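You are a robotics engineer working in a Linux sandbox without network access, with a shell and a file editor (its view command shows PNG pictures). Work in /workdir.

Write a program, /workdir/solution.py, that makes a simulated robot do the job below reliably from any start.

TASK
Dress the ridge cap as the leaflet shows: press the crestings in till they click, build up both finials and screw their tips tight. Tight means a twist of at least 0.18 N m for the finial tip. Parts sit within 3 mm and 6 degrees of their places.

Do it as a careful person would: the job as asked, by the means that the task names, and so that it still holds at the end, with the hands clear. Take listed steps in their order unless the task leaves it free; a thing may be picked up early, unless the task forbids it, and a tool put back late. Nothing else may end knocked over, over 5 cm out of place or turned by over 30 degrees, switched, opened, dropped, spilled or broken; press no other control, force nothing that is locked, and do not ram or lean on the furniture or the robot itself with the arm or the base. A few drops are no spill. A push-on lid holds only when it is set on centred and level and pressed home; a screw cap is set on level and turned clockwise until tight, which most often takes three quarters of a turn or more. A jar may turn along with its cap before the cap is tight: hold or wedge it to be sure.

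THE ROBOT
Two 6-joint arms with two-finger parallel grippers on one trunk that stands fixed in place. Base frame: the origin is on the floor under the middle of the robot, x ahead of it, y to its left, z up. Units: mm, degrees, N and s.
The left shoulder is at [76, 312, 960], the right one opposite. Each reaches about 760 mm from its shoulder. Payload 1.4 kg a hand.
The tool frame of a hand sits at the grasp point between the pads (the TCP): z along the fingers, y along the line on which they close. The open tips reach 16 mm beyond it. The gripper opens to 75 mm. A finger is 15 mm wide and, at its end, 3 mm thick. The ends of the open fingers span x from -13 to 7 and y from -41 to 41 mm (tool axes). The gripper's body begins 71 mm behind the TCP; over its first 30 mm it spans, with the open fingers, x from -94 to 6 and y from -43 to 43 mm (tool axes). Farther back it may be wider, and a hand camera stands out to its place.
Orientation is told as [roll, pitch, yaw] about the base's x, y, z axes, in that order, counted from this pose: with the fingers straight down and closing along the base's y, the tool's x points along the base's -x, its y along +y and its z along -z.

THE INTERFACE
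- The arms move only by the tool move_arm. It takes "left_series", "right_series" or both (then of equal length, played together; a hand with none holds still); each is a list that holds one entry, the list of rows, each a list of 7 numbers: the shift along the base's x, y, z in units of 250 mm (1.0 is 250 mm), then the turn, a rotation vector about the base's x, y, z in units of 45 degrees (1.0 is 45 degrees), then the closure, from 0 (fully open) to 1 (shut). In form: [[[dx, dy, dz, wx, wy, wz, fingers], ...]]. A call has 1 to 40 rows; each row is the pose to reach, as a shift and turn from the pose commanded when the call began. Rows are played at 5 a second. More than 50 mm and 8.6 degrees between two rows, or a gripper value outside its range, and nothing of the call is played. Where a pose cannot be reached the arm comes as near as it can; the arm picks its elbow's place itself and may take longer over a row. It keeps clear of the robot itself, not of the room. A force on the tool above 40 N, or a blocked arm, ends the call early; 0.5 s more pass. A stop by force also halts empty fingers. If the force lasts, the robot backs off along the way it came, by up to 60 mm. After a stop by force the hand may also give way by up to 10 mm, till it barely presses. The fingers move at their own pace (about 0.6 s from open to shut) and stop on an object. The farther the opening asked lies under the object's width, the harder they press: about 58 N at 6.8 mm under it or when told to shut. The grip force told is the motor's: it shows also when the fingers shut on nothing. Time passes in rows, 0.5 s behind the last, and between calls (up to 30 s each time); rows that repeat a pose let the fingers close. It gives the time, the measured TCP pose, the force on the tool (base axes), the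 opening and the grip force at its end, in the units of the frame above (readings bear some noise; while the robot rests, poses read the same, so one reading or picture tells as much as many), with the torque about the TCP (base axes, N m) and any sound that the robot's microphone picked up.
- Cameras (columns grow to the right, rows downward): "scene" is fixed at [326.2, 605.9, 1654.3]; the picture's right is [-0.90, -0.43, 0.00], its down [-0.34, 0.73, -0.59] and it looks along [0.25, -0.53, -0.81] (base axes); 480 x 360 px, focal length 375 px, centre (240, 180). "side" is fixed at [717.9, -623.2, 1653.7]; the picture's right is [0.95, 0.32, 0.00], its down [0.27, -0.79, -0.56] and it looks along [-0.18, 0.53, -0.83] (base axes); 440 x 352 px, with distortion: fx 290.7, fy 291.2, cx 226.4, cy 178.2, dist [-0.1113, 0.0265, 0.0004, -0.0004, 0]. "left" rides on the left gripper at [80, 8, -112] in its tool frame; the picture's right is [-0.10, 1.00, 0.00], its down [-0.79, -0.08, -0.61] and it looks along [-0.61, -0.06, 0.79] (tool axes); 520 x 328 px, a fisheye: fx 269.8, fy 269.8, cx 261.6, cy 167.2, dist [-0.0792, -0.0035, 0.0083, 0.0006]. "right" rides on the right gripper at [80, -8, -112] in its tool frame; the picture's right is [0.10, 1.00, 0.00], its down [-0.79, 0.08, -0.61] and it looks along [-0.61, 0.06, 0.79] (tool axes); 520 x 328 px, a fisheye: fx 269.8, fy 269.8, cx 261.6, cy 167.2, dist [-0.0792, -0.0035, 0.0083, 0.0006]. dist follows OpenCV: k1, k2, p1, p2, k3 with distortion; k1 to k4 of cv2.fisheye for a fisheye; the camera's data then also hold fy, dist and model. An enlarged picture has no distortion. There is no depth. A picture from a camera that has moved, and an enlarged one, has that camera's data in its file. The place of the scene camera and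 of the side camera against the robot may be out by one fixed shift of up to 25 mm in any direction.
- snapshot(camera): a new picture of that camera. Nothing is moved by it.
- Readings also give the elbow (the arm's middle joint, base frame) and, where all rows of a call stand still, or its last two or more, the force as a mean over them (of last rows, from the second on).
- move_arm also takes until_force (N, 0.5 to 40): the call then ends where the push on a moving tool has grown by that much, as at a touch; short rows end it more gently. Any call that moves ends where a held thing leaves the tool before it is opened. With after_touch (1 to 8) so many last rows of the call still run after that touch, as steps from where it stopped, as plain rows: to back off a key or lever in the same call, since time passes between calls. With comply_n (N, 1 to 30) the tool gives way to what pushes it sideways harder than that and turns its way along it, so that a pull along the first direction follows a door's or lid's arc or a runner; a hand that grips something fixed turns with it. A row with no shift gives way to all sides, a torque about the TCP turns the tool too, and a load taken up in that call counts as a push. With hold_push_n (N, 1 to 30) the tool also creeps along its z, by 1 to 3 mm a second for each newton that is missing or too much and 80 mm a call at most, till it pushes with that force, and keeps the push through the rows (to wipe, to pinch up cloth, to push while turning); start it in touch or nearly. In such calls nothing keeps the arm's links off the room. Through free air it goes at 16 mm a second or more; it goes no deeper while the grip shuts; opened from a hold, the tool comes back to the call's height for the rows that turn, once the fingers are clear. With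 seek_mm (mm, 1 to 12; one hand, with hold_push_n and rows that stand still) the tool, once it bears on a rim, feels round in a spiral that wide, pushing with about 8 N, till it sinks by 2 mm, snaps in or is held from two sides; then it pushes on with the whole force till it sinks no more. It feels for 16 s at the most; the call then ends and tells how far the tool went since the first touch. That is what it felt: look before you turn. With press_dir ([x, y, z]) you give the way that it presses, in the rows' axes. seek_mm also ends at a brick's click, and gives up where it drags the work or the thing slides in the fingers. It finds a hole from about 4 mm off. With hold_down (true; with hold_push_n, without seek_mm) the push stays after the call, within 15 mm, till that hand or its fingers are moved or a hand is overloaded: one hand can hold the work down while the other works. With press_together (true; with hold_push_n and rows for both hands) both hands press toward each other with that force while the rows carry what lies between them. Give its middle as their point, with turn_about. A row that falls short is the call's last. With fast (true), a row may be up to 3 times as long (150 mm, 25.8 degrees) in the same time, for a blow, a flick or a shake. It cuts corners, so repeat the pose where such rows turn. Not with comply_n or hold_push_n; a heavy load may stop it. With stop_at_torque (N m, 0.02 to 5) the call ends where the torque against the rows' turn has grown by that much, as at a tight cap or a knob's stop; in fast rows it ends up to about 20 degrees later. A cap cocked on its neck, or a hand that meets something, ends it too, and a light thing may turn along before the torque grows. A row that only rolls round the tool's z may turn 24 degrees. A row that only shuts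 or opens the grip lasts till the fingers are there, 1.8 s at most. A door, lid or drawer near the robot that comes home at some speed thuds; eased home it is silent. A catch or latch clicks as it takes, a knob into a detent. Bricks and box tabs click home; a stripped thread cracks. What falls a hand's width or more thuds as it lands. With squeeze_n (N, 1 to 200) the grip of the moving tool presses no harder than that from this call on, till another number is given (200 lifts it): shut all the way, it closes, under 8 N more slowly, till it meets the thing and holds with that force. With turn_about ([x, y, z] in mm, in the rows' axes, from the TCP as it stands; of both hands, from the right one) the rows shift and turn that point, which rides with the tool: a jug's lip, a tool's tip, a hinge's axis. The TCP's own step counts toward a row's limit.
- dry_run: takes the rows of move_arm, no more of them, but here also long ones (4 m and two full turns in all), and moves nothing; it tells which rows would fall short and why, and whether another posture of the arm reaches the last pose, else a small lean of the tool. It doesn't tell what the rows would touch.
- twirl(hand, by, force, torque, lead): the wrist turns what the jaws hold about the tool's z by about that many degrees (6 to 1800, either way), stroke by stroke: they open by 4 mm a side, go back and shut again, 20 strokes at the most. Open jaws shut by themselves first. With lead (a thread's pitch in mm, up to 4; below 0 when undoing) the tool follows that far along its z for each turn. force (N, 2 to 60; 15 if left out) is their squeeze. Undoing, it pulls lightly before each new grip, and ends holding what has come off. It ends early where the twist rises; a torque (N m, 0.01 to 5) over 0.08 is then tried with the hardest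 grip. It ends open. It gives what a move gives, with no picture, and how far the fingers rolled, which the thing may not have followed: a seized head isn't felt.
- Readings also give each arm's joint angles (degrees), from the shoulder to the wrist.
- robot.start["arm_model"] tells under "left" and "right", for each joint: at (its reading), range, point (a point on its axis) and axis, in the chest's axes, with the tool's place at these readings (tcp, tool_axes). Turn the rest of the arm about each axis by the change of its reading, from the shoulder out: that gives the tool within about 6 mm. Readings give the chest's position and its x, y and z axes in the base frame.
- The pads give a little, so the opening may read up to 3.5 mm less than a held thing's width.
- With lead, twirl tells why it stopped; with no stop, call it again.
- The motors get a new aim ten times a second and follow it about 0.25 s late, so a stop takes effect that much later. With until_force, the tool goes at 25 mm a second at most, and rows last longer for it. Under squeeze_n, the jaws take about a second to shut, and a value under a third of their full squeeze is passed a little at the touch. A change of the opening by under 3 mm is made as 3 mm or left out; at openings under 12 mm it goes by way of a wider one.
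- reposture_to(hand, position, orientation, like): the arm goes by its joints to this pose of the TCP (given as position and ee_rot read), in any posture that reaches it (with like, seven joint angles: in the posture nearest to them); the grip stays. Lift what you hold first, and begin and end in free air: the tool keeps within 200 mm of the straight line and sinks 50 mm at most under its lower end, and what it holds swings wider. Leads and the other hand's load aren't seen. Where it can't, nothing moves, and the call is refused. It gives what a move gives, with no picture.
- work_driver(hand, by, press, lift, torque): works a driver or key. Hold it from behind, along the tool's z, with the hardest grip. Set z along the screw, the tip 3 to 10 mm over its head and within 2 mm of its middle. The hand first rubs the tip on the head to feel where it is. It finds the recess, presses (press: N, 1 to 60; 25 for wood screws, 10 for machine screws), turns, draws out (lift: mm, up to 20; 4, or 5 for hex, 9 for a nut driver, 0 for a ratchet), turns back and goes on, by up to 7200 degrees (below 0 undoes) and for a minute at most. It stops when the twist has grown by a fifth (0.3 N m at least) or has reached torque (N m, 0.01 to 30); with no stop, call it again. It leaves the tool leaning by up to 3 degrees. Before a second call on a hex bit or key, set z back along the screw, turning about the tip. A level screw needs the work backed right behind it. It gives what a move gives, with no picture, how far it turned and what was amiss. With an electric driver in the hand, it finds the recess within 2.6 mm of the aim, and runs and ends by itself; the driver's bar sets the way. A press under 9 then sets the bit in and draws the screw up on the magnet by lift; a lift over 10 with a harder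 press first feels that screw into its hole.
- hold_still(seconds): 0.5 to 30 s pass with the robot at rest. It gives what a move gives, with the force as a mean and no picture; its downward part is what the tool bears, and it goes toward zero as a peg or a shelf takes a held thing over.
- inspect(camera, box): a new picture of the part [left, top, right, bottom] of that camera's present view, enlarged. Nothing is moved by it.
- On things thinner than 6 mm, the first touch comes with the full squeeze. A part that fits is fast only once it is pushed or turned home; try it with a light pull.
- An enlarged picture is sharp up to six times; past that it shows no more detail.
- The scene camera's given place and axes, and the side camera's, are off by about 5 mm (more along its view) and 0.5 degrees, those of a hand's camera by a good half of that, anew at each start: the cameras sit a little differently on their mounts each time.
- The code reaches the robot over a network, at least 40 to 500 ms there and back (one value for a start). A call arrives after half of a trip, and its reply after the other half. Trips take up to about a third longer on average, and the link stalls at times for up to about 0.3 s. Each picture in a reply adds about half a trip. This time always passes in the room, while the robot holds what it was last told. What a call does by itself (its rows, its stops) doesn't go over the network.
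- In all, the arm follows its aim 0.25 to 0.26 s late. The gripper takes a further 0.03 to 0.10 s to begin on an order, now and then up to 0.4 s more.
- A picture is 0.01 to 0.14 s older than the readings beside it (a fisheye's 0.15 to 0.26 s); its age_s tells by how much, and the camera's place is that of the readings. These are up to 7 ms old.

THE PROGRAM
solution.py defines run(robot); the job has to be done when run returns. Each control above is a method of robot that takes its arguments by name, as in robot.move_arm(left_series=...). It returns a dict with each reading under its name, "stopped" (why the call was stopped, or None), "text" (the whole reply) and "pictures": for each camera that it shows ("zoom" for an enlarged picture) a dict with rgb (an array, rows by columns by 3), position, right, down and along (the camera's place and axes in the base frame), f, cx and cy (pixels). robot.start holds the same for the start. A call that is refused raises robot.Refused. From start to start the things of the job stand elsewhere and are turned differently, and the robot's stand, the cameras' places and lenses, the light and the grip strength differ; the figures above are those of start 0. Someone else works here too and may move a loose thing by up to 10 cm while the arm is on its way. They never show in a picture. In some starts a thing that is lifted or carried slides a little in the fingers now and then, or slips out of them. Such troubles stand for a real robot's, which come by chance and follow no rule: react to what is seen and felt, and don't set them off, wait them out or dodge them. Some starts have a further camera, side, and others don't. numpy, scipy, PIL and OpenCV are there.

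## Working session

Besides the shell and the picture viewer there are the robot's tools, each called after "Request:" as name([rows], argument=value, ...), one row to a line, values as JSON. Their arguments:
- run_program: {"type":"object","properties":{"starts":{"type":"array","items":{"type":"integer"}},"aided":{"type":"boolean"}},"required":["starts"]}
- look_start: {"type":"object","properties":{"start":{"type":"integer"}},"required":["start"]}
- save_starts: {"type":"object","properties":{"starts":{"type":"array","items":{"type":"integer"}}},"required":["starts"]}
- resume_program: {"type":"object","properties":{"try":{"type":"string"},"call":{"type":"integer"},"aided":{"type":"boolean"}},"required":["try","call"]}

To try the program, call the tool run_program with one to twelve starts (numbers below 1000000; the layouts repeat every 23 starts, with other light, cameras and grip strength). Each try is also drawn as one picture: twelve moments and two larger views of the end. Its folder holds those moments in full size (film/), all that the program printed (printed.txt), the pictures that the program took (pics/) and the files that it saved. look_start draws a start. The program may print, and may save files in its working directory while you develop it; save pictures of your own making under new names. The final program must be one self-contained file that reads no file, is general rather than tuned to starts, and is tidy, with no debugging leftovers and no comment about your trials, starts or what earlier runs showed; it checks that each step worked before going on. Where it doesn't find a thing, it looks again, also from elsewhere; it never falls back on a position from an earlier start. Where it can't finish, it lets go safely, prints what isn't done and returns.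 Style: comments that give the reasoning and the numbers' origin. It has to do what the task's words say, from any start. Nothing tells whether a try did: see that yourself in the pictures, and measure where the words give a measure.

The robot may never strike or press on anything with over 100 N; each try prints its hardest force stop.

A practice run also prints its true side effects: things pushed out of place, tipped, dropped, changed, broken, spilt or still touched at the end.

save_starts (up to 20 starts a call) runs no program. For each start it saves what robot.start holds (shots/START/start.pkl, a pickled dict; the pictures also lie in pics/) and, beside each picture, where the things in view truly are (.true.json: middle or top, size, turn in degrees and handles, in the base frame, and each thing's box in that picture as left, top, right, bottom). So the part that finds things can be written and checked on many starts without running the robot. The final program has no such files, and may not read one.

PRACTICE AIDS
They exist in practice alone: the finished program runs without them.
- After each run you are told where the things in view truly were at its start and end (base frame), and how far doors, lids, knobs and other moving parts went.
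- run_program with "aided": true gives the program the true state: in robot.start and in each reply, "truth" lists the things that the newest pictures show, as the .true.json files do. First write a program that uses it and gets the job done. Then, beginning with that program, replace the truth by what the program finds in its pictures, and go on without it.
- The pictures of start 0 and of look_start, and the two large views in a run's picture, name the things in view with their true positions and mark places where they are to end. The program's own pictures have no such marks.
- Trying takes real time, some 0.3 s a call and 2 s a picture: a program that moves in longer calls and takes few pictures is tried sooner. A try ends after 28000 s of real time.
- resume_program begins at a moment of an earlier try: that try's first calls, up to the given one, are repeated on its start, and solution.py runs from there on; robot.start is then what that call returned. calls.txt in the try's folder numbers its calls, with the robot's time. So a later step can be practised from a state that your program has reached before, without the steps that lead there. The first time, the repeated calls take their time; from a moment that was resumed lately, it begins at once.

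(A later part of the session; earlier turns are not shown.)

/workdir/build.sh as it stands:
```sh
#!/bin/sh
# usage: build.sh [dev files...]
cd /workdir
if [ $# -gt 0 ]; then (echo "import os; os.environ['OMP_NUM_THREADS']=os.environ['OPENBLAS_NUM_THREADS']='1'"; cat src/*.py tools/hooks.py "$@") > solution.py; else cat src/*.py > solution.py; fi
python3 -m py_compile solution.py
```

Request:
resume_program(try="053_start102", call=120, aided=true)

```text
start 102: the program ran to its end; ended at 411 s after 217 calls; force stops 0; side effects: none; picture: runs/055_start102/film.png
truly, at the start (base frame, mm): end hood middle [691.0, 341.0, 767.0], turned 102.0 degrees; weather washer middle [561.0, 283.0, 744.0], turned 85.0 degrees; finial pedestal middle [549.0, 197.0, 758.0], turned 94.0 degrees; finial globe middle [701.0, 249.0, 762.0], turned 94.0 degrees; finial collar middle [574.0, 345.0, 746.0], turned 93.0 degrees; end hood middle [676.0, -413.0, 767.0], turned -119.0 degrees; weather washer middle [589.0, -522.0, 744.0], turned -114.0 degrees; finial pedestal middle [455.0, -407.0, 758.0], turned -67.0 degrees; finial globe middle [531.0, -325.0, 762.0], turned -101.0 degrees; finial collar middle [450.0, -263.0, 746.0], turned -72.0 degrees; lily cresting middle [458.0, 60.0, 793.0], turned -93.0 degrees; clover cresting middle [454.0, -12.0, 783.0], turned -93.0 degrees; ring cresting middle [463.0, 132.0, 774.0], turned -93.0 degrees; finial tip middle [445.0, 396.0, 779.0], turned -127.0 degrees; lily cresting middle [543.0, -247.0, 793.0], turned -86.0 degrees; clover cresting middle [533.0, -104.0, 783.0], turned -86.0 degrees
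truly, at the end (base frame, mm): end hood middle [670.0, 144.0, 775.0], turned 90.0 degrees; weather washer middle [670.0, 129.0, 806.0], turned 74.0 degrees; finial pedestal middle [671.0, 128.0, 828.0], turned 88.0 degrees; finial globe middle [670.0, 129.0, 868.0], turned 84.0 degrees; finial collar middle [574.0, 345.0, 746.0], turned 93.0 degrees; end hood middle [676.0, -413.0, 767.0], turned -119.0 degrees; weather washer middle [589.0, -522.0, 744.0], turned -114.0 degrees; finial pedestal middle [455.0, -407.0, 758.0], turned -67.0 degrees; finial globe middle [531.0, -325.0, 762.0], turned -101.0 degrees; finial collar middle [450.0, -263.0, 746.0], turned -72.0 degrees; lily cresting middle [458.0, 60.0, 793.0], turned -93.0 degrees; clover cresting middle [454.0, -12.0, 783.0], turned -93.0 degrees; ring cresting middle [463.0, 132.0, 774.0], turned -93.0 degrees; finial tip middle [445.0, 396.0, 779.0], turned -127.0 degrees; lily cresting middle [543.0, -247.0, 793.0], turned -86.0 degrees; clover cresting middle [533.0, -104.0, 783.0], turned -86.0 degrees
```

```bash
cd /workdir; W=150 ./E 055 "TROUBLE|Error|thud|left the tool|RAKED|SETDOWN|PLAN|FITTED|LOWER|REORIENT" 40; cat tools/x10.py
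```

```text
== runs/055_start102
[123 4s] EXTRA {'heard': 'thud'}
[132 23s] PLAN hood left 1.07 lean 60 [667.63 312.61 739.93] bearing 17
[184 82s] LOWER_HOOD hood off [ 3.77 -0.14 -1.73] [ 0.01 -0.53 0.53] F [-0.3, -1.3, 3.6] w 33 J3 88 [669, 144, 776] yaw 90 tilt 1 z [748, 805] err [-1
[193 91s] FITTED hood 1 [ 0.51 -0.16 0.51 -0.05 -0.03 -0.36] proof 0.65 [669, 144, 775] yaw 90 tilt 0 z [748, 802] err [-12.04 -11.3 -0.32]
[193 96s] PLAN washer left 2.24 lean 47.5 [550.19 273.98 739.39] bearing -0
[231 137s] LOWER washer off [-0.16 1.47 -1.09] [ 0.3 -0. -0.12] F [-3.4, 0.3, 2.6] w 32.6 J3 71 [669, 129, 806] yaw 73 tilt 0 z [802, 810] err [-13.74
[239 145s] FITTED washer 1 [ 0.4 -0.19 0.19 0.05 0.01 -0. ] proof 0.92 [669, 129, 806] yaw 73 tilt 0 z [802, 810] err [-12.44 -11.21 -0.87]
[239 150s] PLAN pedestal left 0.53 lean 52.5 [536.82 188.35 739.91] bearing -10
[281 195s] LOWER pedestal off [0.14 0.36 0.31] [ 0.3 -0.09 -0.16] F [-1, 0, 0.9] w 23.1 J3 78 [671, 129, 828] yaw 88 tilt 1 z [810, 847] err [-13.99 -
[289 204s] FITTED pedestal 1 [ 0.2 -0.34 0.72 0.17 -0. -0. ] proof 0.67 [671, 128, 828] yaw 88 tilt 0 z [810, 846] err [-13.68 -10.58 -0.28]
[294 214s] PLAN globe left 0.52 lean 50 [690.06 237.88 739.68] bearing -10
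[329 253s] LOWER globe off [-0.44 -0.67 -0.87] [-0.06 0.03 -0.02] F [-1.2, -0.1, 1.7] w 44.2 J3 72 [670, 129, 868] yaw 84 tilt 0 z [846, 890] err [-12
[337 262s] FITTED globe 1 [ 0.39 -0.25 0.47 0.11 0.1 -0. ] proof 0.55 [670, 129, 868] yaw 84 tilt 0 z [846, 890] err [-13.2 -10.94 -0.42]
def tilt_true(g):
    r = truth_of(g); return r and (r[1]['centre'], 'yaw', r[1]['yaw'], 'tilt', r[1].get('tilt'))
trace(Fitter, 'find_bore', lambda b, r, arm, g: log('BORE', r, 'tilt %.0f' % tilt_of(r), tilt_true(g)))
trace(Look, 'mouth_scores', lambda l, r, g, bores: log('  MOUTH %.3f' % r.max(), bores[r.argmax()], 'q %.2f' % l.quality[g], l.views[-1].n))
def _run(robot):
    b = Fitter(robot); b.survey()
    rnd = np.random.default_rng(int(abs(robot.start['left_position'][0]) * 10))
    for end in (1, -1):
        try: b.fill('hood', end)
        except b.mishaps as e: log('FAILED', e); return
    for k in range(4):
        arm = b.arms[k % 2]
        try:
            b.search('globe', [arm])
            g = min(b.loose('globe'), key=lambda t: np.linalg.norm(t.at()[:3, 3] - arm.points[0]))
            b.take(easiest_hold(arm, g, b.cloud(g)), FAINT)
            T = arm.tool(); P = pose(apply(T, PAD))
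            R = turn(np.r_[rnd.uniform(-40, 40), rnd.uniform(10, 50), 0])
            arm.go(raised(P @ pose(R=R) @ inverse(P) @ T, rnd.uniform(10, 70)))
            b.let_go(arm); b.forget(g); log('DROPPED', arm.name)
            for attempt in range(3):
                try:
                    b.search('globe', [arm, arm.other])
                    for g in b.loose('globe'):
                        if not g.stands: b.stand_up(g, FAINT)
                    log('STOOD', [tilt_true(g) for g in b.loose('globe')]); break
                except b.mishaps as e:
                    log('TROUBLE', e); b.recover(arm, 'globe', arm.side, 1)
            b.park(arm)
        except Exception: log(traceback.format_exc())
```

```bash
cd /workdir; grep -l "no room\|no free" runs/053*/log.txt; grep -h "TROUBLE" runs/053*/log.txt | cut -d']' -f2 | sort | uniq -c; for d in runs/053*; do echo $d $(grep -c STOOD $d/log.txt) $(grep TROUBLE $d/log.txt | cut -d']' -f2 | tr '\n' ';'); done; ./build.sh tools/x10.py
```

```text
runs/053_start101/log.txt
runs/053_start94/log.txt
runs/053_start95/log.txt
      3     log('TROUBLE', e); b.recover(arm, 'globe', arm.side, 1)
      2  TROUBLE Trying again: the hood isn't in the hand.
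      3  TROUBLE Trying again: the hood isn't where it was.
      3  TROUBLE there is no room for the globe
runs/053_start101 2 TROUBLE there is no room for the globe; log('TROUBLE', e); b.recover(arm, 'globe', arm.side, 1);
runs/053_start102 0 TROUBLE Trying again: the hood isn't in the hand.; TROUBLE Trying again: the hood isn't in the hand.; TROUBLE Trying again: the hood isn't where it was.; TROUBLE Trying again: the hood isn't where it was.; TROUBLE Trying again: the hood isn't where it was.;
runs/053_start92 4
runs/053_start93 4
runs/053_start94 2 TROUBLE there is no room for the globe; log('TROUBLE', e); b.recover(arm, 'globe', arm.side, 1);
runs/053_start95 2 TROUBLE there is no room for the globe; log('TROUBLE', e); b.recover(arm, 'globe', arm.side, 1);
runs/053_start97 3
runs/053_start98 3
```

Request:
run_program(starts=[94,95,101,102,96,99], aided=true)

```text
start 94: the program ran to its end; ended at 739 s after 578 calls; force stops 0; side effects: none; picture: runs/056_start94/film.png
truly, at the start (base frame, mm): end hood middle [765.0, 297.0, 767.0], turned 54.0 degrees; weather washer middle [451.0, 246.0, 744.0], turned 113.0 degrees; finial pedestal middle [561.0, 126.0, 758.0], turned 119.0 degrees; finial globe middle [551.0, 353.0, 762.0], turned 84.0 degrees; finial collar middle [547.0, 289.0, 746.0], turned 82.0 degrees; end hood middle [749.0, -373.0, 767.0], turned -84.0 degrees; weather washer middle [611.0, -492.0, 744.0], turned -118.0 degrees; finial pedestal middle [504.0, -464.0, 758.0], turned -99.0 degrees; finial globe middle [552.0, -339.0, 762.0], turned -103.0 degrees; finial collar middle [459.0, -333.0, 746.0], turned -73.0 degrees; lily cresting middle [477.0, 85.0, 793.0], turned -87.0 degrees; clover cresting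 middle [480.0, 13.0, 783.0], turned -87.0 degrees; ring cresting middle [473.0, 157.0, 774.0], turned -87.0 degrees; finial tip middle [486.0, 364.0, 779.0], turned -66.0 degrees; lily cresting middle [494.0, -249.0, 793.0], turned -101.0 degrees; clover cresting middle [522.0, -108.0, 783.0], turned -101.0 degrees
truly, at the end (base frame, mm): end hood middle [670.0, 144.0, 775.0], turned 89.0 degrees; weather washer middle [451.0, 246.0, 744.0], turned 113.0 degrees; finial pedestal middle [561.0, 126.0, 758.0], turned 119.0 degrees; finial globe middle [836.0, 300.0, 762.0], turned -149.0 degrees; finial collar middle [547.0, 289.0, 746.0], turned 82.0 degrees; end hood middle [671.0, -243.0, 775.0], turned -90.0 degrees; weather washer middle [611.0, -492.0, 744.0], turned -118.0 degrees; finial pedestal middle [504.0, -464.0, 758.0], turned -99.0 degrees; finial globe middle [599.0, -380.0, 762.0], turned -57.0 degrees; finial collar middle [459.0, -333.0, 746.0], turned -73.0 degrees; lily cresting middle [477.0, 85.0, 793.0], turned -87.0 degrees; clover cresting middle [480.0, 13.0, 783.0], turned -87.0 degrees; ring cresting middle [473.0, 157.0, 774.0], turned -87.0 degrees; finial tip middle [486.0, 364.0, 779.0], turned -66.0 degrees; lily cresting middle [494.0, -249.0, 793.0], turned -101.0 degrees; clover cresting middle [522.0, -108.0, 783.0], turned -101.0 degrees

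start 95: the program ran to its end; ended at 1083 s after 876 calls; force stops 0; side effects: ridge ball0 on the floor; picture: runs/056_start95/film.png
truly, at the start (base frame, mm): end hood middle [737.0, 342.0, 767.0], turned 80.0 degrees; weather washer middle [461.0, 220.0, 744.0], turned 59.0 degrees; finial pedestal middle [554.0, 237.0, 758.0], turned 75.0 degrees; finial globe middle [553.0, 310.0, 762.0], turned 92.0 degrees; finial collar middle [476.0, 289.0, 746.0], turned 75.0 degrees; end hood middle [741.0, -367.0, 767.0], turned -87.0 degrees; weather washer middle [545.0, -469.0, 744.0], turned -85.0 degrees; finial pedestal middle [462.0, -432.0, 758.0], turned -73.0 degrees; finial globe middle [562.0, -301.0, 762.0], turned -99.0 degrees; finial collar middle [549.0, -373.0, 746.0], turned -101.0 degrees; lily cresting middle [495.0, 66.0, 793.0], turned -108.0 degrees; clover cresting middle [472.0, -2.0, 783.0], turned -108.0 degrees; ring cresting middle [517.0, 134.0, 774.0], turned -108.0 degrees; finial tip middle [565.0, 456.0, 779.0], turned -96.0 degrees; lily cresting middle [479.0, -242.0, 793.0], turned -96.0 degrees; clover cresting middle [493.0, -99.0, 783.0], turned -96.0 degrees
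truly, at the end (base frame, mm): end hood middle [671.0, 143.0, 775.0], turned 91.0 degrees; weather washer middle [461.0, 220.0, 744.0], turned 59.0 degrees; finial pedestal middle [554.0, 237.0, 758.0], turned 75.0 degrees; finial globe middle [482.0, 775.0, 22.0], turned -25.0 degrees; finial collar middle [476.0, 289.0, 746.0], turned 75.0 degrees; end hood middle [669.0, -243.0, 775.0], turned -90.0 degrees; weather washer middle [545.0, -469.0, 744.0], turned -85.0 degrees; finial pedestal middle [462.0, -432.0, 758.0], turned -73.0 degrees; finial globe middle [488.0, -333.0, 762.0], turned -167.0 degrees; finial collar middle [549.0, -373.0, 746.0], turned -101.0 degrees; lily cresting middle [495.0, 66.0, 793.0], turned -108.0 degrees; clover cresting middle [472.0, -2.0, 783.0], turned -108.0 degrees; ring cresting middle [517.0, 134.0, 774.0], turned -108.0 degrees; finial tip middle [565.0, 456.0, 779.0], turned -96.0 degrees; lily cresting middle [478.0, -242.0, 793.0], turned -96.0 degrees; clover cresting middle [493.0, -99.0, 783.0], turned -96.0 degrees

start 101: the program ran to its end; ended at 1227 s after 801 calls; force stops 0; side effects: ridge ball1 on the floor; picture: runs/056_start101/film.png
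truly, at the start (base frame, mm): end hood middle [718.0, 359.0, 767.0], turned 87.0 degrees; weather washer middle [468.0, 210.0, 744.0], turned 58.0 degrees; finial pedestal middle [551.0, 127.0, 758.0], turned 101.0 degrees; finial globe middle [570.0, 368.0, 762.0], turned 111.0 degrees; finial collar middle [527.0, 241.0, 746.0], turned 83.0 degrees; end hood middle [799.0, -425.0, 767.0], turned -110.0 degrees; weather washer middle [618.0, -515.0, 744.0], turned -121.0 degrees; finial pedestal middle [459.0, -445.0, 758.0], turned -93.0 degrees; finial globe middle [558.0, -332.0, 762.0], turned -123.0 degrees; finial collar middle [585.0, -400.0, 746.0], turned -86.0 degrees; lily cresting middle [474.0, 64.0, 793.0], turned -94.0 degrees; clover cresting middle [470.0, -8.0, 783.0], turned -94.0 degrees; ring cresting middle [479.0, 136.0, 774.0], turned -94.0 degrees; finial tip middle [458.0, 376.0, 779.0], turned -88.0 degrees; lily cresting middle [471.0, -228.0, 793.0], turned -115.0 degrees; clover cresting middle [533.0, -98.0, 783.0], turned -115.0 degrees
truly, at the end (base frame, mm): end hood middle [670.0, 144.0, 775.0], turned 90.0 degrees; weather washer middle [468.0, 210.0, 744.0], turned 58.0 degrees; finial pedestal middle [551.0, 127.0, 758.0], turned 101.0 degrees; finial globe middle [835.0, 329.0, 762.0], turned 160.0 degrees; finial collar middle [527.0, 241.0, 746.0], turned 83.0 degrees; end hood middle [670.0, -243.0, 775.0], turned -90.0 degrees; weather washer middle [618.0, -515.0, 744.0], turned -121.0 degrees; finial pedestal middle [458.0, -446.0, 758.0], turned -93.0 degrees; finial globe middle [2.0, -769.0, 22.0], turned -10.0 degrees; finial collar middle [585.0, -400.0, 746.0], turned -86.0 degrees; lily cresting middle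 [474.0, 64.0, 793.0], turned -94.0 degrees; clover cresting middle [470.0, -8.0, 783.0], turned -94.0 degrees; ring cresting middle [479.0, 136.0, 774.0], turned -94.0 degrees; finial tip middle [458.0, 376.0, 779.0], turned -88.0 degrees; lily cresting middle [471.0, -228.0, 793.0], turned -115.0 degrees; clover cresting middle [533.0, -98.0, 783.0], turned -115.0 degrees

start 102: the program ran to its end; ended at 1056 s after 885 calls; force stops 0; side effects: ridge ball1 on the floor; picture: runs/056_start102/film.png
truly, at the start (base frame, mm): end hood middle [691.0, 341.0, 767.0], turned 102.0 degrees; weather washer middle [561.0, 283.0, 744.0], turned 85.0 degrees; finial pedestal middle [549.0, 197.0, 758.0], turned 94.0 degrees; finial globe middle [701.0, 249.0, 762.0], turned 94.0 degrees; finial collar middle [574.0, 345.0, 746.0], turned 93.0 degrees; end hood middle [676.0, -413.0, 767.0], turned -119.0 degrees; weather washer middle [589.0, -522.0, 744.0], turned -114.0 degrees; finial pedestal middle [455.0, -407.0, 758.0], turned -67.0 degrees; finial globe middle [531.0, -325.0, 762.0], turned -101.0 degrees; finial collar middle [450.0, -263.0, 746.0], turned -72.0 degrees; lily cresting middle [458.0, 60.0, 793.0], turned -93.0 degrees; clover cresting middle [454.0, -12.0, 783.0], turned -93.0 degrees; ring cresting middle [463.0, 132.0, 774.0], turned -93.0 degrees; finial tip middle [445.0, 396.0, 779.0], turned -127.0 degrees; lily cresting middle [543.0, -247.0, 793.0], turned -86.0 degrees; clover cresting middle [533.0, -104.0, 783.0], turned -86.0 degrees
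truly, at the end (base frame, mm): end hood middle [668.0, 143.0, 775.0], turned 90.0 degrees; weather washer middle [561.0, 283.0, 744.0], turned 85.0 degrees; finial pedestal middle [549.0, 197.0, 758.0], turned 94.0 degrees; finial globe middle [454.0, 527.0, 762.0], turned 134.0 degrees; finial collar middle [574.0, 345.0, 746.0], turned 93.0 degrees; end hood middle [671.0, -244.0, 775.0], turned -88.0 degrees; weather washer middle [589.0, -522.0, 744.0], turned -114.0 degrees; finial pedestal middle [455.0, -407.0, 758.0], turned -67.0 degrees; finial globe middle [599.0, -862.0, 22.0], turned -124.0 degrees; finial collar middle [450.0, -263.0, 746.0], turned -72.0 degrees; lily cresting middle [458.0, 60.0, 793.0], turned -93.0 degrees; clover cresting middle [454.0, -12.0, 783.0], turned -93.0 degrees; ring cresting middle [463.0, 132.0, 774.0], turned -93.0 degrees; finial tip middle [445.0, 396.0, 779.0], turned -127.0 degrees; lily cresting middle [543.0, -247.0, 793.0], turned -86.0 degrees; clover cresting middle [533.0, -104.0, 783.0], turned -86.0 degrees

start 96: the program ran to its end; ended at 1217 s after 933 calls; force stops 0; side effects: ridge ball1 on the floor; picture: runs/056_start96/film.png
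truly, at the start (base frame, mm): end hood middle [792.0, 262.0, 767.0], turned 76.0 degrees; weather washer middle [474.0, 231.0, 744.0], turned 71.0 degrees; finial pedestal middle [576.0, 282.0, 758.0], turned 81.0 degrees; finial globe middle [639.0, 364.0, 762.0], turned 103.0 degrees; finial collar middle [459.0, 306.0, 746.0], turned 58.0 degrees; end hood middle [811.0, -459.0, 767.0], turned -58.0 degrees; weather washer middle [555.0, -495.0, 744.0], turned -68.0 degrees; finial pedestal middle [460.0, -403.0, 758.0], turned -82.0 degrees; finial globe middle [635.0, -377.0, 762.0], turned -66.0 degrees; finial collar middle [509.0, -331.0, 746.0], turned -54.0 degrees; lily cresting middle [479.0, 89.0, 793.0], turned -70.0 degrees; clover cresting middle [504.0, 22.0, 783.0], turned -70.0 degrees; ring cresting middle [455.0, 157.0, 774.0], turned -70.0 degrees; finial tip middle [560.0, 399.0, 779.0], turned -99.0 degrees; lily cresting middle [504.0, -229.0, 793.0], turned -80.0 degrees; clover cresting middle [478.0, -87.0, 783.0], turned -80.0 degrees
truly, at the end (base frame, mm): end hood middle [669.0, 144.0, 775.0], turned 90.0 degrees; weather washer middle [474.0, 231.0, 744.0], turned 71.0 degrees; finial pedestal middle [576.0, 282.0, 758.0], turned 81.0 degrees; finial globe middle [453.0, 529.0, 762.0], turned -115.0 degrees; finial collar middle [459.0, 306.0, 746.0], turned 58.0 degrees; end hood middle [670.0, -244.0, 775.0], turned -90.0 degrees; weather washer middle [555.0, -495.0, 744.0], turned -68.0 degrees; finial pedestal middle [460.0, -403.0, 758.0], turned -82.0 degrees; finial globe middle [756.0, -441.0, 22.0], turned 136.0 degrees; finial collar middle [478.0, -325.0, 746.0], turned -48.0 degrees; lily cresting middle [479.0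, 89.0, 793.0], turned -70.0 degrees; clover cresting middle [504.0, 22.0, 783.0], turned -70.0 degrees; ring cresting middle [455.0, 157.0, 774.0], turned -70.0 degrees; finial tip middle [560.0, 399.0, 779.0], turned -99.0 degrees; lily cresting middle [504.0, -229.0, 793.0], turned -80.0 degrees; clover cresting middle [478.0, -87.0, 783.0], turned -80.0 degrees
Trying again: the hood isn't where it was.

start 99: the program ran to its end; ended at 1108 s after 694 calls; force stops 0; side effects: none; picture: runs/056_start99/film.png
truly, at the start (base frame, mm): end hood middle [758.0, 357.0, 767.0], turned 107.0 degrees; weather washer middle [477.0, 251.0, 744.0], turned 68.0 degrees; finial pedestal middle [564.0, 263.0, 758.0], turned 67.0 degrees; finial globe middle [640.0, 278.0, 762.0], turned 74.0 degrees; finial collar middle [501.0, 348.0, 746.0], turned 66.0 degrees; end hood middle [681.0, -483.0, 767.0], turned -98.0 degrees; weather washer middle [537.0, -438.0, 744.0], turned -95.0 degrees; finial pedestal middle [468.0, -448.0, 758.0], turned -91.0 degrees; finial globe middle [630.0, -383.0, 762.0], turned -87.0 degrees; finial collar middle [578.0, -253.0, 746.0], turned -90.0 degrees; lily cresting middle [471.0, 70.0, 793.0], turned -80.0 degrees; clover cresting middle [483.0, -1.0, 783.0], turned -80.0 degrees; ring cresting middle [459.0, 141.0, 774.0], turned -80.0 degrees; finial tip middle [603.0, 425.0, 779.0], turned -103.0 degrees; lily cresting middle [512.0, -233.0, 793.0], turned -93.0 degrees; clover cresting middle [520.0, -89.0, 783.0], turned -93.0 degrees
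truly, at the end (base frame, mm): end hood middle [670.0, 142.0, 775.0], turned 91.0 degrees; weather washer middle [477.0, 251.0, 744.0], turned 68.0 degrees; finial pedestal middle [512.0, 212.0, 758.0], turned 32.0 degrees; finial globe middle [1040.0, 541.0, 763.0], turned 99.0 degrees; finial collar middle [501.0, 348.0, 746.0], turned 66.0 degrees; end hood middle [670.0, -244.0, 775.0], turned -89.0 degrees; weather washer middle [537.0, -438.0, 744.0], turned -95.0 degrees; finial pedestal middle [468.0, -448.0, 758.0], turned -91.0 degrees; finial globe middle [461.0, -570.0, 762.0], turned 115.0 degrees; finial collar middle [578.0, -253.0, 746.0], turned -90.0 degrees; lily cresting middle [471.0, 70.0, 793.0], turned -80.0 degrees; clover cresting middle [483.0, -1.0, 783.0], turned -80.0 degrees; ring cresting middle [459.0, 141.0, 774.0], turned -80.0 degrees; finial tip middle [603.0, 425.0, 779.0], turned -103.0 degrees; lily cresting middle [512.0, -233.0, 793.0], turned -93.0 degrees; clover cresting middle [520.0, -89.0, 783.0], turned -93.0 degrees
Trying again: the left arm is held up.
```

```bash
cd /workdir; W=130 ./E 056 "TROUBLE|Error|thud|DROPPED|STOOD|BORE|FAILED" 24 | cut -c1-130; 
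```

```text
== runs/056_start101
[284 404s] DROPPED left
[321 443s] BORE [0.56 0.32 0.77] tilt 40 ([835, 329, 762], 'yaw', 160, 'tilt', 0)
[321 443s] TROUBLE the globe has rolled out of reach
[353 473s] BORE [0.57 0.07 0.82] tilt 35 ([835, 329, 762], 'yaw', 160, 'tilt', 0)
[353 474s] TROUBLE the globe has rolled out of reach
[385 505s] BORE [-0.56 -0.23 -0.8 ] tilt 37 ([835, 329, 762], 'yaw', 160, 'tilt', 0)
[385 505s] TROUBLE the globe has rolled out of reach
[411 536s] DROPPED right
[448 574s] BORE [-0.56 -0.23 -0.8 ] tilt 37 ([835, 329, 762], 'yaw', 160, 'tilt', 0)
[448 574s] TROUBLE the globe has rolled out of reach
[480 607s] BORE [-0.56 -0.23 -0.8 ] tilt 37 ([835, 329, 762], 'yaw', 160, 'tilt', 0)
[480 608s] TROUBLE the globe has rolled out of reach
[512 641s] BORE [0.57 0.07 0.82] tilt 35 ([835, 329, 762], 'yaw', 160, 'tilt', 0)
[512 641s] TROUBLE the globe has rolled out of reach
AttributeError: 'NoneType' object has no attribute 'part'
[537 672s] DROPPED right
[538 674s] EXTRA {'heard': 'thud, thud'}
[625 763s] BORE [-0.56 -0.23 -0.8 ] tilt 37 ([835, 329, 762], 'yaw', 160, 'tilt', 0)
[625 763s] TROUBLE the globe has rolled out of reach
[712 856s] BORE [0.56 0.32 0.77] tilt 40 ([835, 329, 762], 'yaw', 160, 'tilt', 0)
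[712 857s] TROUBLE the globe has rolled out of reach
[801 953s] BORE [0.56 0.32 0.77] tilt 40 ([835, 329, 762], 'yaw', 160, 'tilt', 0)
[801 953s] TROUBLE the globe has rolled out of reach
== runs/056_start102
[297 410s] DROPPED left
[310 424s] BORE [ 0.95 -0.31 -0.07] tilt 86 ([710, 264, 762], 'yaw', 73, 'tilt', 90)
[358 479s] BORE [ 0.28 0.54 -0.79] tilt 38 ([457, 534, 763], 'yaw', 177, 'tilt', 39)
[408 529s] BORE [-0.06 -0.02 1. ] tilt 3 ([455, 533, 762], 'yaw', -172, 'tilt', 0)
[408 529s] STOOD [([531, -325, 762], 'yaw', -101, 'tilt', 0), ([455, 533, 762], 'yaw', -172, 'tilt', 0)]
[436 558s] DROPPED right
[473 591s] BORE [0.78 0.24 0.58] tilt 55 ([595, -420, 762], 'yaw', 166, 'tilt', 90)
[536 657s] BORE [-0.79 -0.46 -0.4 ] tilt 67 ([476, -614, 762], 'yaw', 131, 'tilt', 65)
[598 724s] BORE [-0.28 -0.85 0.46] tilt 63 ([493, -626, 762], 'yaw', 61, 'tilt', 65)
[650 773s] BORE [-0.44 -0.46 -0.77] tilt 40 ([481, -616, 763], 'yaw', 110, 'tilt', 39)
[698 828s] BORE [ 0.04 -0.06 -1. ] tilt 4 ([481, -616, 762], 'yaw', 31, 'tilt', 0)
[698 828s] STOOD [([455, 533, 762], 'yaw', -172, 'tilt', 0), ([481, -616, 762], 'yaw', 31, 'tilt', 0)]
[724 856s] EXTRA {'heard': 'thud'}
[724 856s] DROPPED left
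[752 884s] BORE [-0.46 0.43 0.77] tilt 39 ([589, 535, 763], 'yaw', 59, 'tilt', 39)
[800 938s] BORE [-0.06 -0.02 1. ] tilt 3 ([454, 527, 762], 'yaw', 134, 'tilt', 0)
[800 938s] STOOD [([481, -616, 762], 'yaw', 31, 'tilt', 0), ([454, 527, 762], 'yaw', 134, 'tilt', 0)]
[825 965s] EXTRA {'heard': 'thud'}
[825 965s] DROPPED right
[826 968s] EXTRA {'heard': 'thud'}
[885 1026s] STOOD [([454, 527, 762], 'yaw', 134, 'tilt', 0)]
== runs/056_start94
[207 271s] DROPPED left
[256 324s] BORE [-0.46 0.88 0.07] tilt 86 ([836, 300, 762], 'yaw', -149, 'tilt', 90)
[256 324s] TROUBLE the globe has rolled out of reach
[288 354s] BORE [-0.46 0.88 0.07] tilt 86 ([836, 300, 762], 'yaw', -149, 'tilt', 90)
[288 354s] TROUBLE the globe has rolled out of reach
[320 385s] BORE [-0.46 0.88 0.07] tilt 86 ([836, 300, 762], 'yaw', -149, 'tilt', 90)
[320 385s] TROUBLE the globe has rolled out of reach
[347 414s] DROPPED right
[384 449s] BORE [-0.46 0.88 0.07] tilt 86 ([836, 300, 762], 'yaw', -149, 'tilt', 90)
[384 449s] TROUBLE the globe has rolled out of reach
[416 478s] BORE [ 0.47 -0.88 -0.11] tilt 84 ([836, 300, 762], 'yaw', -149, 'tilt', 90)
[416 478s] TROUBLE the globe has rolled out of reach
[448 505s] BORE [-0.46 0.88 0.07] tilt 86 ([836, 300, 762], 'yaw', -149, 'tilt', 90)
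[448 505s] TROUBLE the globe has rolled out of reach
AttributeError: 'NoneType' object has no attribute 'part'
[477 535s] DROPPED right
[514 571s] BORE [-0.46 0.88 0.07] tilt 86 ([836, 300, 762], 'yaw', -149, 'tilt', 90)
[514 571s] TROUBLE the globe has rolled out of reach
[546 601s] BORE [ 0.47 -0.88 -0.11] tilt 84 ([836, 300, 762], 'yaw', -149, 'tilt', 90)
[546 601s] TROUBLE the globe has rolled out of reach
[578 629s] BORE [-0.46 0.88 0.07] tilt 86 ([836, 300, 762], 'yaw', -149, 'tilt', 90)
[578 629s] TROUBLE the globe has rolled out of reach
== runs/056_start95
[228 297s] DROPPED left
[240 313s] BORE [-0.63 -0.78 0.05] tilt 87 ([595, 400, 762], 'yaw', -42, 'tilt', 90)
[289 373s] BORE [ 0.57 -0.1 -0.81] tilt 36 ([459, 520, 763], 'yaw', -44, 'tilt', 39)
[340 429s] BORE [-0.06 -0.02 1. ] tilt 3 ([466, 526, 762], 'yaw', -36, 'tilt', 0)
[340 429s] STOOD [([562, -301, 762], 'yaw', -99, 'tilt', 0), ([466, 526, 762], 'yaw', -36, 'tilt', 0)]
[365 455s] DROPPED right
[379 470s] BORE [-0.43 0.78 0.44] tilt 64 ([549, -225, 762], 'yaw', 73, 'tilt', 65)
[441 537s] BORE [ 0.3 0.92 -0.26] tilt 75 ([478, -568, 762], 'yaw', -43, 'tilt', 65)
[503 601s] BORE [ 0.2 0.91 -0.36] tilt 69 ([464, -582, 762], 'yaw', 13, 'tilt', 90)
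[567 671s] BORE [0.67 0.17 0.72] tilt 44 ([464, -571, 763], 'yaw', 88, 'tilt', 141)
[618 726s] BORE [ 0.04 -0.06 -1. ] tilt 4 ([466, -574, 762], 'yaw', 33, 'tilt', 180)
[618 726s] STOOD [([466, 526, 762], 'yaw', -36, 'tilt', 0), ([466, -574, 762], 'yaw', 33, 'tilt', 180)]
[642 749s] DROPPED left
[643 752s] EXTRA {'heard': 'thud, thud'}
[701 804s] STOOD [([466, -574, 762], 'yaw', 33, 'tilt', 180)]
[755 864s] DROPPED right
[833 944s] BORE [ 0.76 0.39 -0.52] tilt 59 ([506, -553, 762], 'yaw', 167, 'tilt', 65)
[874 993s] BORE [-0.02 0.11 0.99] tilt 6 ([488, -333, 762], 'yaw', -167, 'tilt', 0)
[874 993s] STOOD [([488, -333, 762], 'yaw', -167, 'tilt', 0)]
== runs/056_start96
[74 119s] TROUBLE Trying again: the hood isn't where it was.
[332 448s] DROPPED left
[344 461s] BORE [-0.06 0.07 1. ] tilt 5 ([565, -384, 762], 'yaw', -68, 'tilt', 0)
[374 487s] BORE [-0.71 0.07 -0.7 ] tilt 46 ([641, 380, 762], 'yaw', -167, 'tilt', 90)
[437 556s] BORE [-0.1 0.95 0.3 ] tilt 73 ([450, 532, 762], 'yaw', -136, 'tilt', 90)
[499 624s] BORE [0.19 0.89 0.42] tilt 65 ([443, 526, 763], 'yaw', 56, 'tilt', 141)
[543 677s] BORE [-0.06 -0.02 1. ] tilt 3 ([453, 533, 762], 'yaw', 9, 'tilt', 180)
[543 677s] STOOD [([565, -384, 762], 'yaw', -68, 'tilt', 0), ([453, 533, 762], 'yaw', 9, 'tilt', 180)]
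[572 709s] DROPPED right
[601 738s] BORE [-0.27 0.56 -0.78] tilt 38 ([551, -325, 763], 'yaw', 95, 'tilt', 141)
[652 796s] BORE [-0.02 0.11 0.99] tilt 6 ([457, -624, 762], 'yaw', 119, 'tilt', 180)
[652 796s] STOOD [([453, 533, 762], 'yaw', 9, 'tilt', 180), ([457, -624, 762], 'yaw', 119, 'tilt', 180)]
[674 826s] DROPPED left
[719 872s] BORE [0.1 0.87 0.49] tilt 61 ([539, 582, 762], 'yaw', -103, 'tilt', 65)
[785 942s] BORE [-0.89 0.05 -0.45] tilt 63 ([443, 533, 763], 'yaw', -143, 'tilt', 39)
[832 997s] BORE [-0.06 -0.03 1. ] tilt 4 ([453, 529, 762], 'yaw', -115, 'tilt', 0)
[832 997s] STOOD [([457, -624, 762], 'yaw', 119, 'tilt', 180), ([453, 529, 762], 'yaw', -115, 'tilt', 0)]
[860 1026s] DROPPED right
[861 1029s] EXTRA {'heard': 'thud, thud'}
[933 1106s] STOOD [([453, 529, 762], 'yaw', -115, 'tilt', 0)]
== runs/056_start99
[92 146s] TROUBLE Trying again: the left arm is held up.
[224 338s] DROPPED left
[286 409s] STOOD [([630, -383, 762], 'yaw', -87, 'tilt', 0)]
[340 471s] DROPPED right
[405 542s] BORE [-0.06 0.07 1. ] tilt 5 ([617, -312, 762], 'yaw', 15, 'tilt', 177)
[405 542s] STOOD [([617, -312, 762], 'yaw', 15, 'tilt', 177)]
AttributeError: 'NoneType' object has no attribute 'part'
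[489 646s] DROPPED right
[581 745s] BORE [-1. 0.04 0.07] tilt 86 ([507, -318, 762], 'yaw', 90, 'tilt', 90)
```

```bash
cd /workdir; W=170 ./E 056_start99 "TROUBLE|MOVED|PLAN|SETDOWN|RAKED|FITTED" 14; W=170 ./E 056_start96 "TROUBLE|MOVED|PLAN|SETDOWN|RAKED|FITTED" 8; ./F 056_start99 66 93 170 | grep -v "  fit" | head -40; cat src/65_room.py
```

```text
== runs/056_start99
[62 107s] PLAN hood left 1.11 lean 62.5 [749.31 344.72 739.72] bearing -3
[92 146s] TROUBLE Trying again: the left arm is held up.
[120 184s] FITTED hood 1 [ 0.15 -0.23 0.4 0.04 -0.04 0.08] proof 0.77 [670, 142, 775] yaw 91 tilt 0 z [748, 802] err [-12.31 1.7 -0.63]
[120 189s] PLAN hood right 1.32 lean 57.5 [ 674.39 -466.2 740.58] bearing 12
[199 304s] FITTED hood -1 [0.28 0.14 0. 0.06 0.06 0. ] proof 0.67 [670, -244, 775] yaw -89 tilt 0 z [748, 802] err [-11.21 1.82 -1.3 ]
[199 306s] PLAN globe left 0.00 lean 35 [627. 279.3 740.16] bearing -2
[224 338s] MOVED finial pedestal [512. 218. 758.] yaw 34 tilt 0
[225 339s] MOVED finial globe [1040. 541. 763.] yaw 99 tilt 141
[227 342s] MOVED finial pedestal [512. 212. 758.] yaw 32 tilt 0
[314 441s] PLAN globe right 0.01 lean 35 [ 618.71 -382.62 740.29] bearing 7
 lambda b, p, *a: log('PLAN', p.part.kind, p.arm.name, '%.2f' % p.cost, 'lean %.1f' % angle_between(p.take[:3, 2], -UP), p.part.at()[:3, 3], 'bearing %.0f' % heading((p.p
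[467 617s] PLAN globe right 0.00 lean 35 [ 607.58 -311.24 740.14] bearing -1
[581 747s] PLAN globe right 6.08 lean 50 [ 496.97 -316.74 740.36] bearing -22
[615 792s] SETDOWN [('globe', array([ 451., -532.]), ' [460, -533, 762] yaw 21 tilt 115 z [725, 799] err [-8.76 1.47 0.32]')]
== runs/056_start96
[69 111s] PLAN hood left 2.64 lean 65 [789. 230.71 739.7 ] bearing -5
[74 119s] TROUBLE Trying again: the hood isn't where it was.
[82 133s] PLAN hood left 1.11 lean 57.5 [725.9 249. 740.01] bearing -27
[140 198s] FITTED hood 1 [ 0.52 -0.24 0.28 0.21 -0.04 0.17] proof 0.82 [669, 144, 775] yaw 90 tilt 0 z [748, 802] err [ 2.81 -8.1 -0.7 ]
[140 203s] PLAN tip right 0.00 lean 30 [ 529.71 -404.43 740.59] bearing -13
[182 248s] MOVED end hood [ 776. -452. 767.] yaw -54 tilt 0
[187 254s] RAKED [ 765.16 -448.44 739.75] -58.92306625801636 [775, -452, 767] yaw -54 tilt 0 z [740, 794] err [-2.03 -9.07 -0.22]
[200 279s] SETDOWN [('tip', array([549., -72.]), '')]
[67 115s] sight hood 0.73
[71 119s] sight hood 0.76
[72 119s] settle [-2.88 0.75 -4.66 -0.07 -0.04 0.04] -> [ 0.66 0.35 -0.22 -0.06 -1.25 -0.11] tries 1 J3 60
[75 122s] sight hood 0.80
[76 122s] settle [ 0.67 1.09 -4.78 0.02 -1.29 0.07] -> [ 0.1 -0.41 -0.37 -0.25 -0.97 -0.38] tries 1 J3 60
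[81 129s] INHAND hood [ 0.55 1.19 -1.65] [ 0.22 -0.07 0.55] q 0.85 w 30.7 TRUE [750, 356, 785] yaw 109 tilt 2 z [755, 815] err [-12.52 1.59 -0.37]
[81 129s] TAKEN hood w 30.7 in-hand off [ 0.33 0.6 -2.33] [-0.6 0.23 0.55] TRUE [750, 356, 785] yaw 109 tilt 2 z [755, 815] err [-12.52 1.59 -0.37]
[84 136s] EXTRA {'stopped in row 3 (left hand)': 'the arm was blocked'}
[86 138s] EXTRA {'stopped in row 4 (left hand)': 'the arm was blocked'}
[88 141s] EXTRA {'stopped in row 4 (left hand)': 'the arm was blocked'}
[90 143s] EXTRA {'stopped in row 4 (left hand)': 'the arm was blocked'}
[92 146s] EXTRA {'stopped in row 4 (left hand)': 'the arm was blocked'}
[92 146s] TROUBLE Trying again: the left arm is held up.

# ---------------------------------------------------------------- room to move

def planes_around(points):
    return np.unique(ConvexHull(points).equations.round(4), axis=0)


def gap_to(planes, points):
    """How near the points come to a convex solid; below zero they reach into it."""
    return (points @ planes[:, :3].T + planes[:, 3]).max(1).min(initial=1000)


CLOUDS = {kind: shape.cloud() for kind, shape in SHAPES.items()}
CLOUDS["cleats"] = CLEATS.cloud(6)
# A cresting's share of its rack.
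CLOUDS["rack"] = Shape([block((-40, 40, -18, 18, -RACK_TOP), (-40, 40, -18, 18, -1))]).cloud()

# The gripper's body as the robot's description gives it, the wider part behind it, and the stalk
# of the camera. The camera itself is taken for a ball; on the table it stops 16 to 19 mm up.
BODY = [np.array(list(product(*spans))) for spans in (
    ((-94, 6), (-43, 43), (-101, -71)), ((-94, 6), (-62, 62), (-240, -101)), ((0, 70), (-16, 16), (-122, -102)))]
BODY_PLANES = [planes_around(corners) for corners in BODY]
CAMERA_RADIUS = 19.0
FINGER_PLANES = [planes_around(FINGERS[1].corners[4 * a:4 * b]) for a, b in ((0, 3), (2, 4), (3, 7))]


def bounds_of(shape):
    """The planes of an upright twelve-sided prism round a shape."""
    normals = np.array([turn((0, 0, a))[0] for a in range(0, 360, 30)] + [UP, -UP])
    return np.c_[normals, -(shape.corners @ normals.T).max(0)]


BOUNDS = {kind: bounds_of(shape) for kind, shape in SHAPES.items()}


def gaps(arm, T, width, cloud):
    """How near the fingers, and the rest of the hand, come to a cloud of points.

    The table counts for the rest of the hand only, since the fingertips are set to it on purpose.
    """
    camera = arm.told_mount[:3, 3]
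    points = apply(inverse(T), cloud[np.square(cloud - T[:3, 3]).sum(1) < 260 ** 2])
    folded = points[np.square(points).sum(1) < 130 ** 2]
    folded[:, 1] = np.abs(folded[:, 1]) - width / 2
    to_camera = min(np.linalg.norm(points - camera, axis=1).min(initial=1000), apply(T, camera)[2] - TABLE)
    return (min(gap_to(planes, folded) for planes in FINGER_PLANES),
            min(to_camera - CAMERA_RADIUS, *(gap_to(planes, points) for planes in BODY_PLANES)))


def drawn_in(arm, T):
    """The pose, moved toward the shoulder as far as it takes to keep the elbow bent."""
    inward = unit((arm.points[0] - T[:3, 3]) * (1, 1, 0))
    for shift in range(0, 200, 10):
        q, miss = arm.joints_for(pose(shift * inward) @ T)
        if miss < 1 and q[2] > 35:
            return pose(shift * inward) @ T
    return T


def route(arm, goal, cloud):
    """Poses to the goal: up, across at the least height that is clear, and down."""
    start = arm.tool()
    for height in np.arange(min(start[2, 3], goal[2, 3]), 1080, 15):
        A, B = (T if T[2, 3] >= height else drawn_in(arm, raised(T, height - T[2, 3])) for T in (start, goal))
        n = 2 + int(max(np.linalg.norm(B[:3, 3] - A[:3, 3]), 3 * np.linalg.norm(turn_of(B @ inverse(A)))) / 15)
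        if all(clear_by(arm, between(A, B, share), cloud) > 18 for share in np.linspace(0, 1, n)[1:-1]):
            break
    return [A, B, goal]


def clear_by(arm, T, cloud):
    """The least gap round the hand and what it holds."""
    lowest = apply(T, FINGERS[1].corners)[:, 2].min()
    least = min(gaps(arm, T, arm.width if arm.held else OPEN, cloud))
    if arm.held:
        load = T @ arm.held.at()
        lowest = min(lowest, apply(load, arm.held.shape.corners)[:, 2].min())
        least = min(least, gap_to(BOUNDS[arm.held.kind], apply(inverse(load), cloud)))
    return min(least, lowest - TABLE)
```

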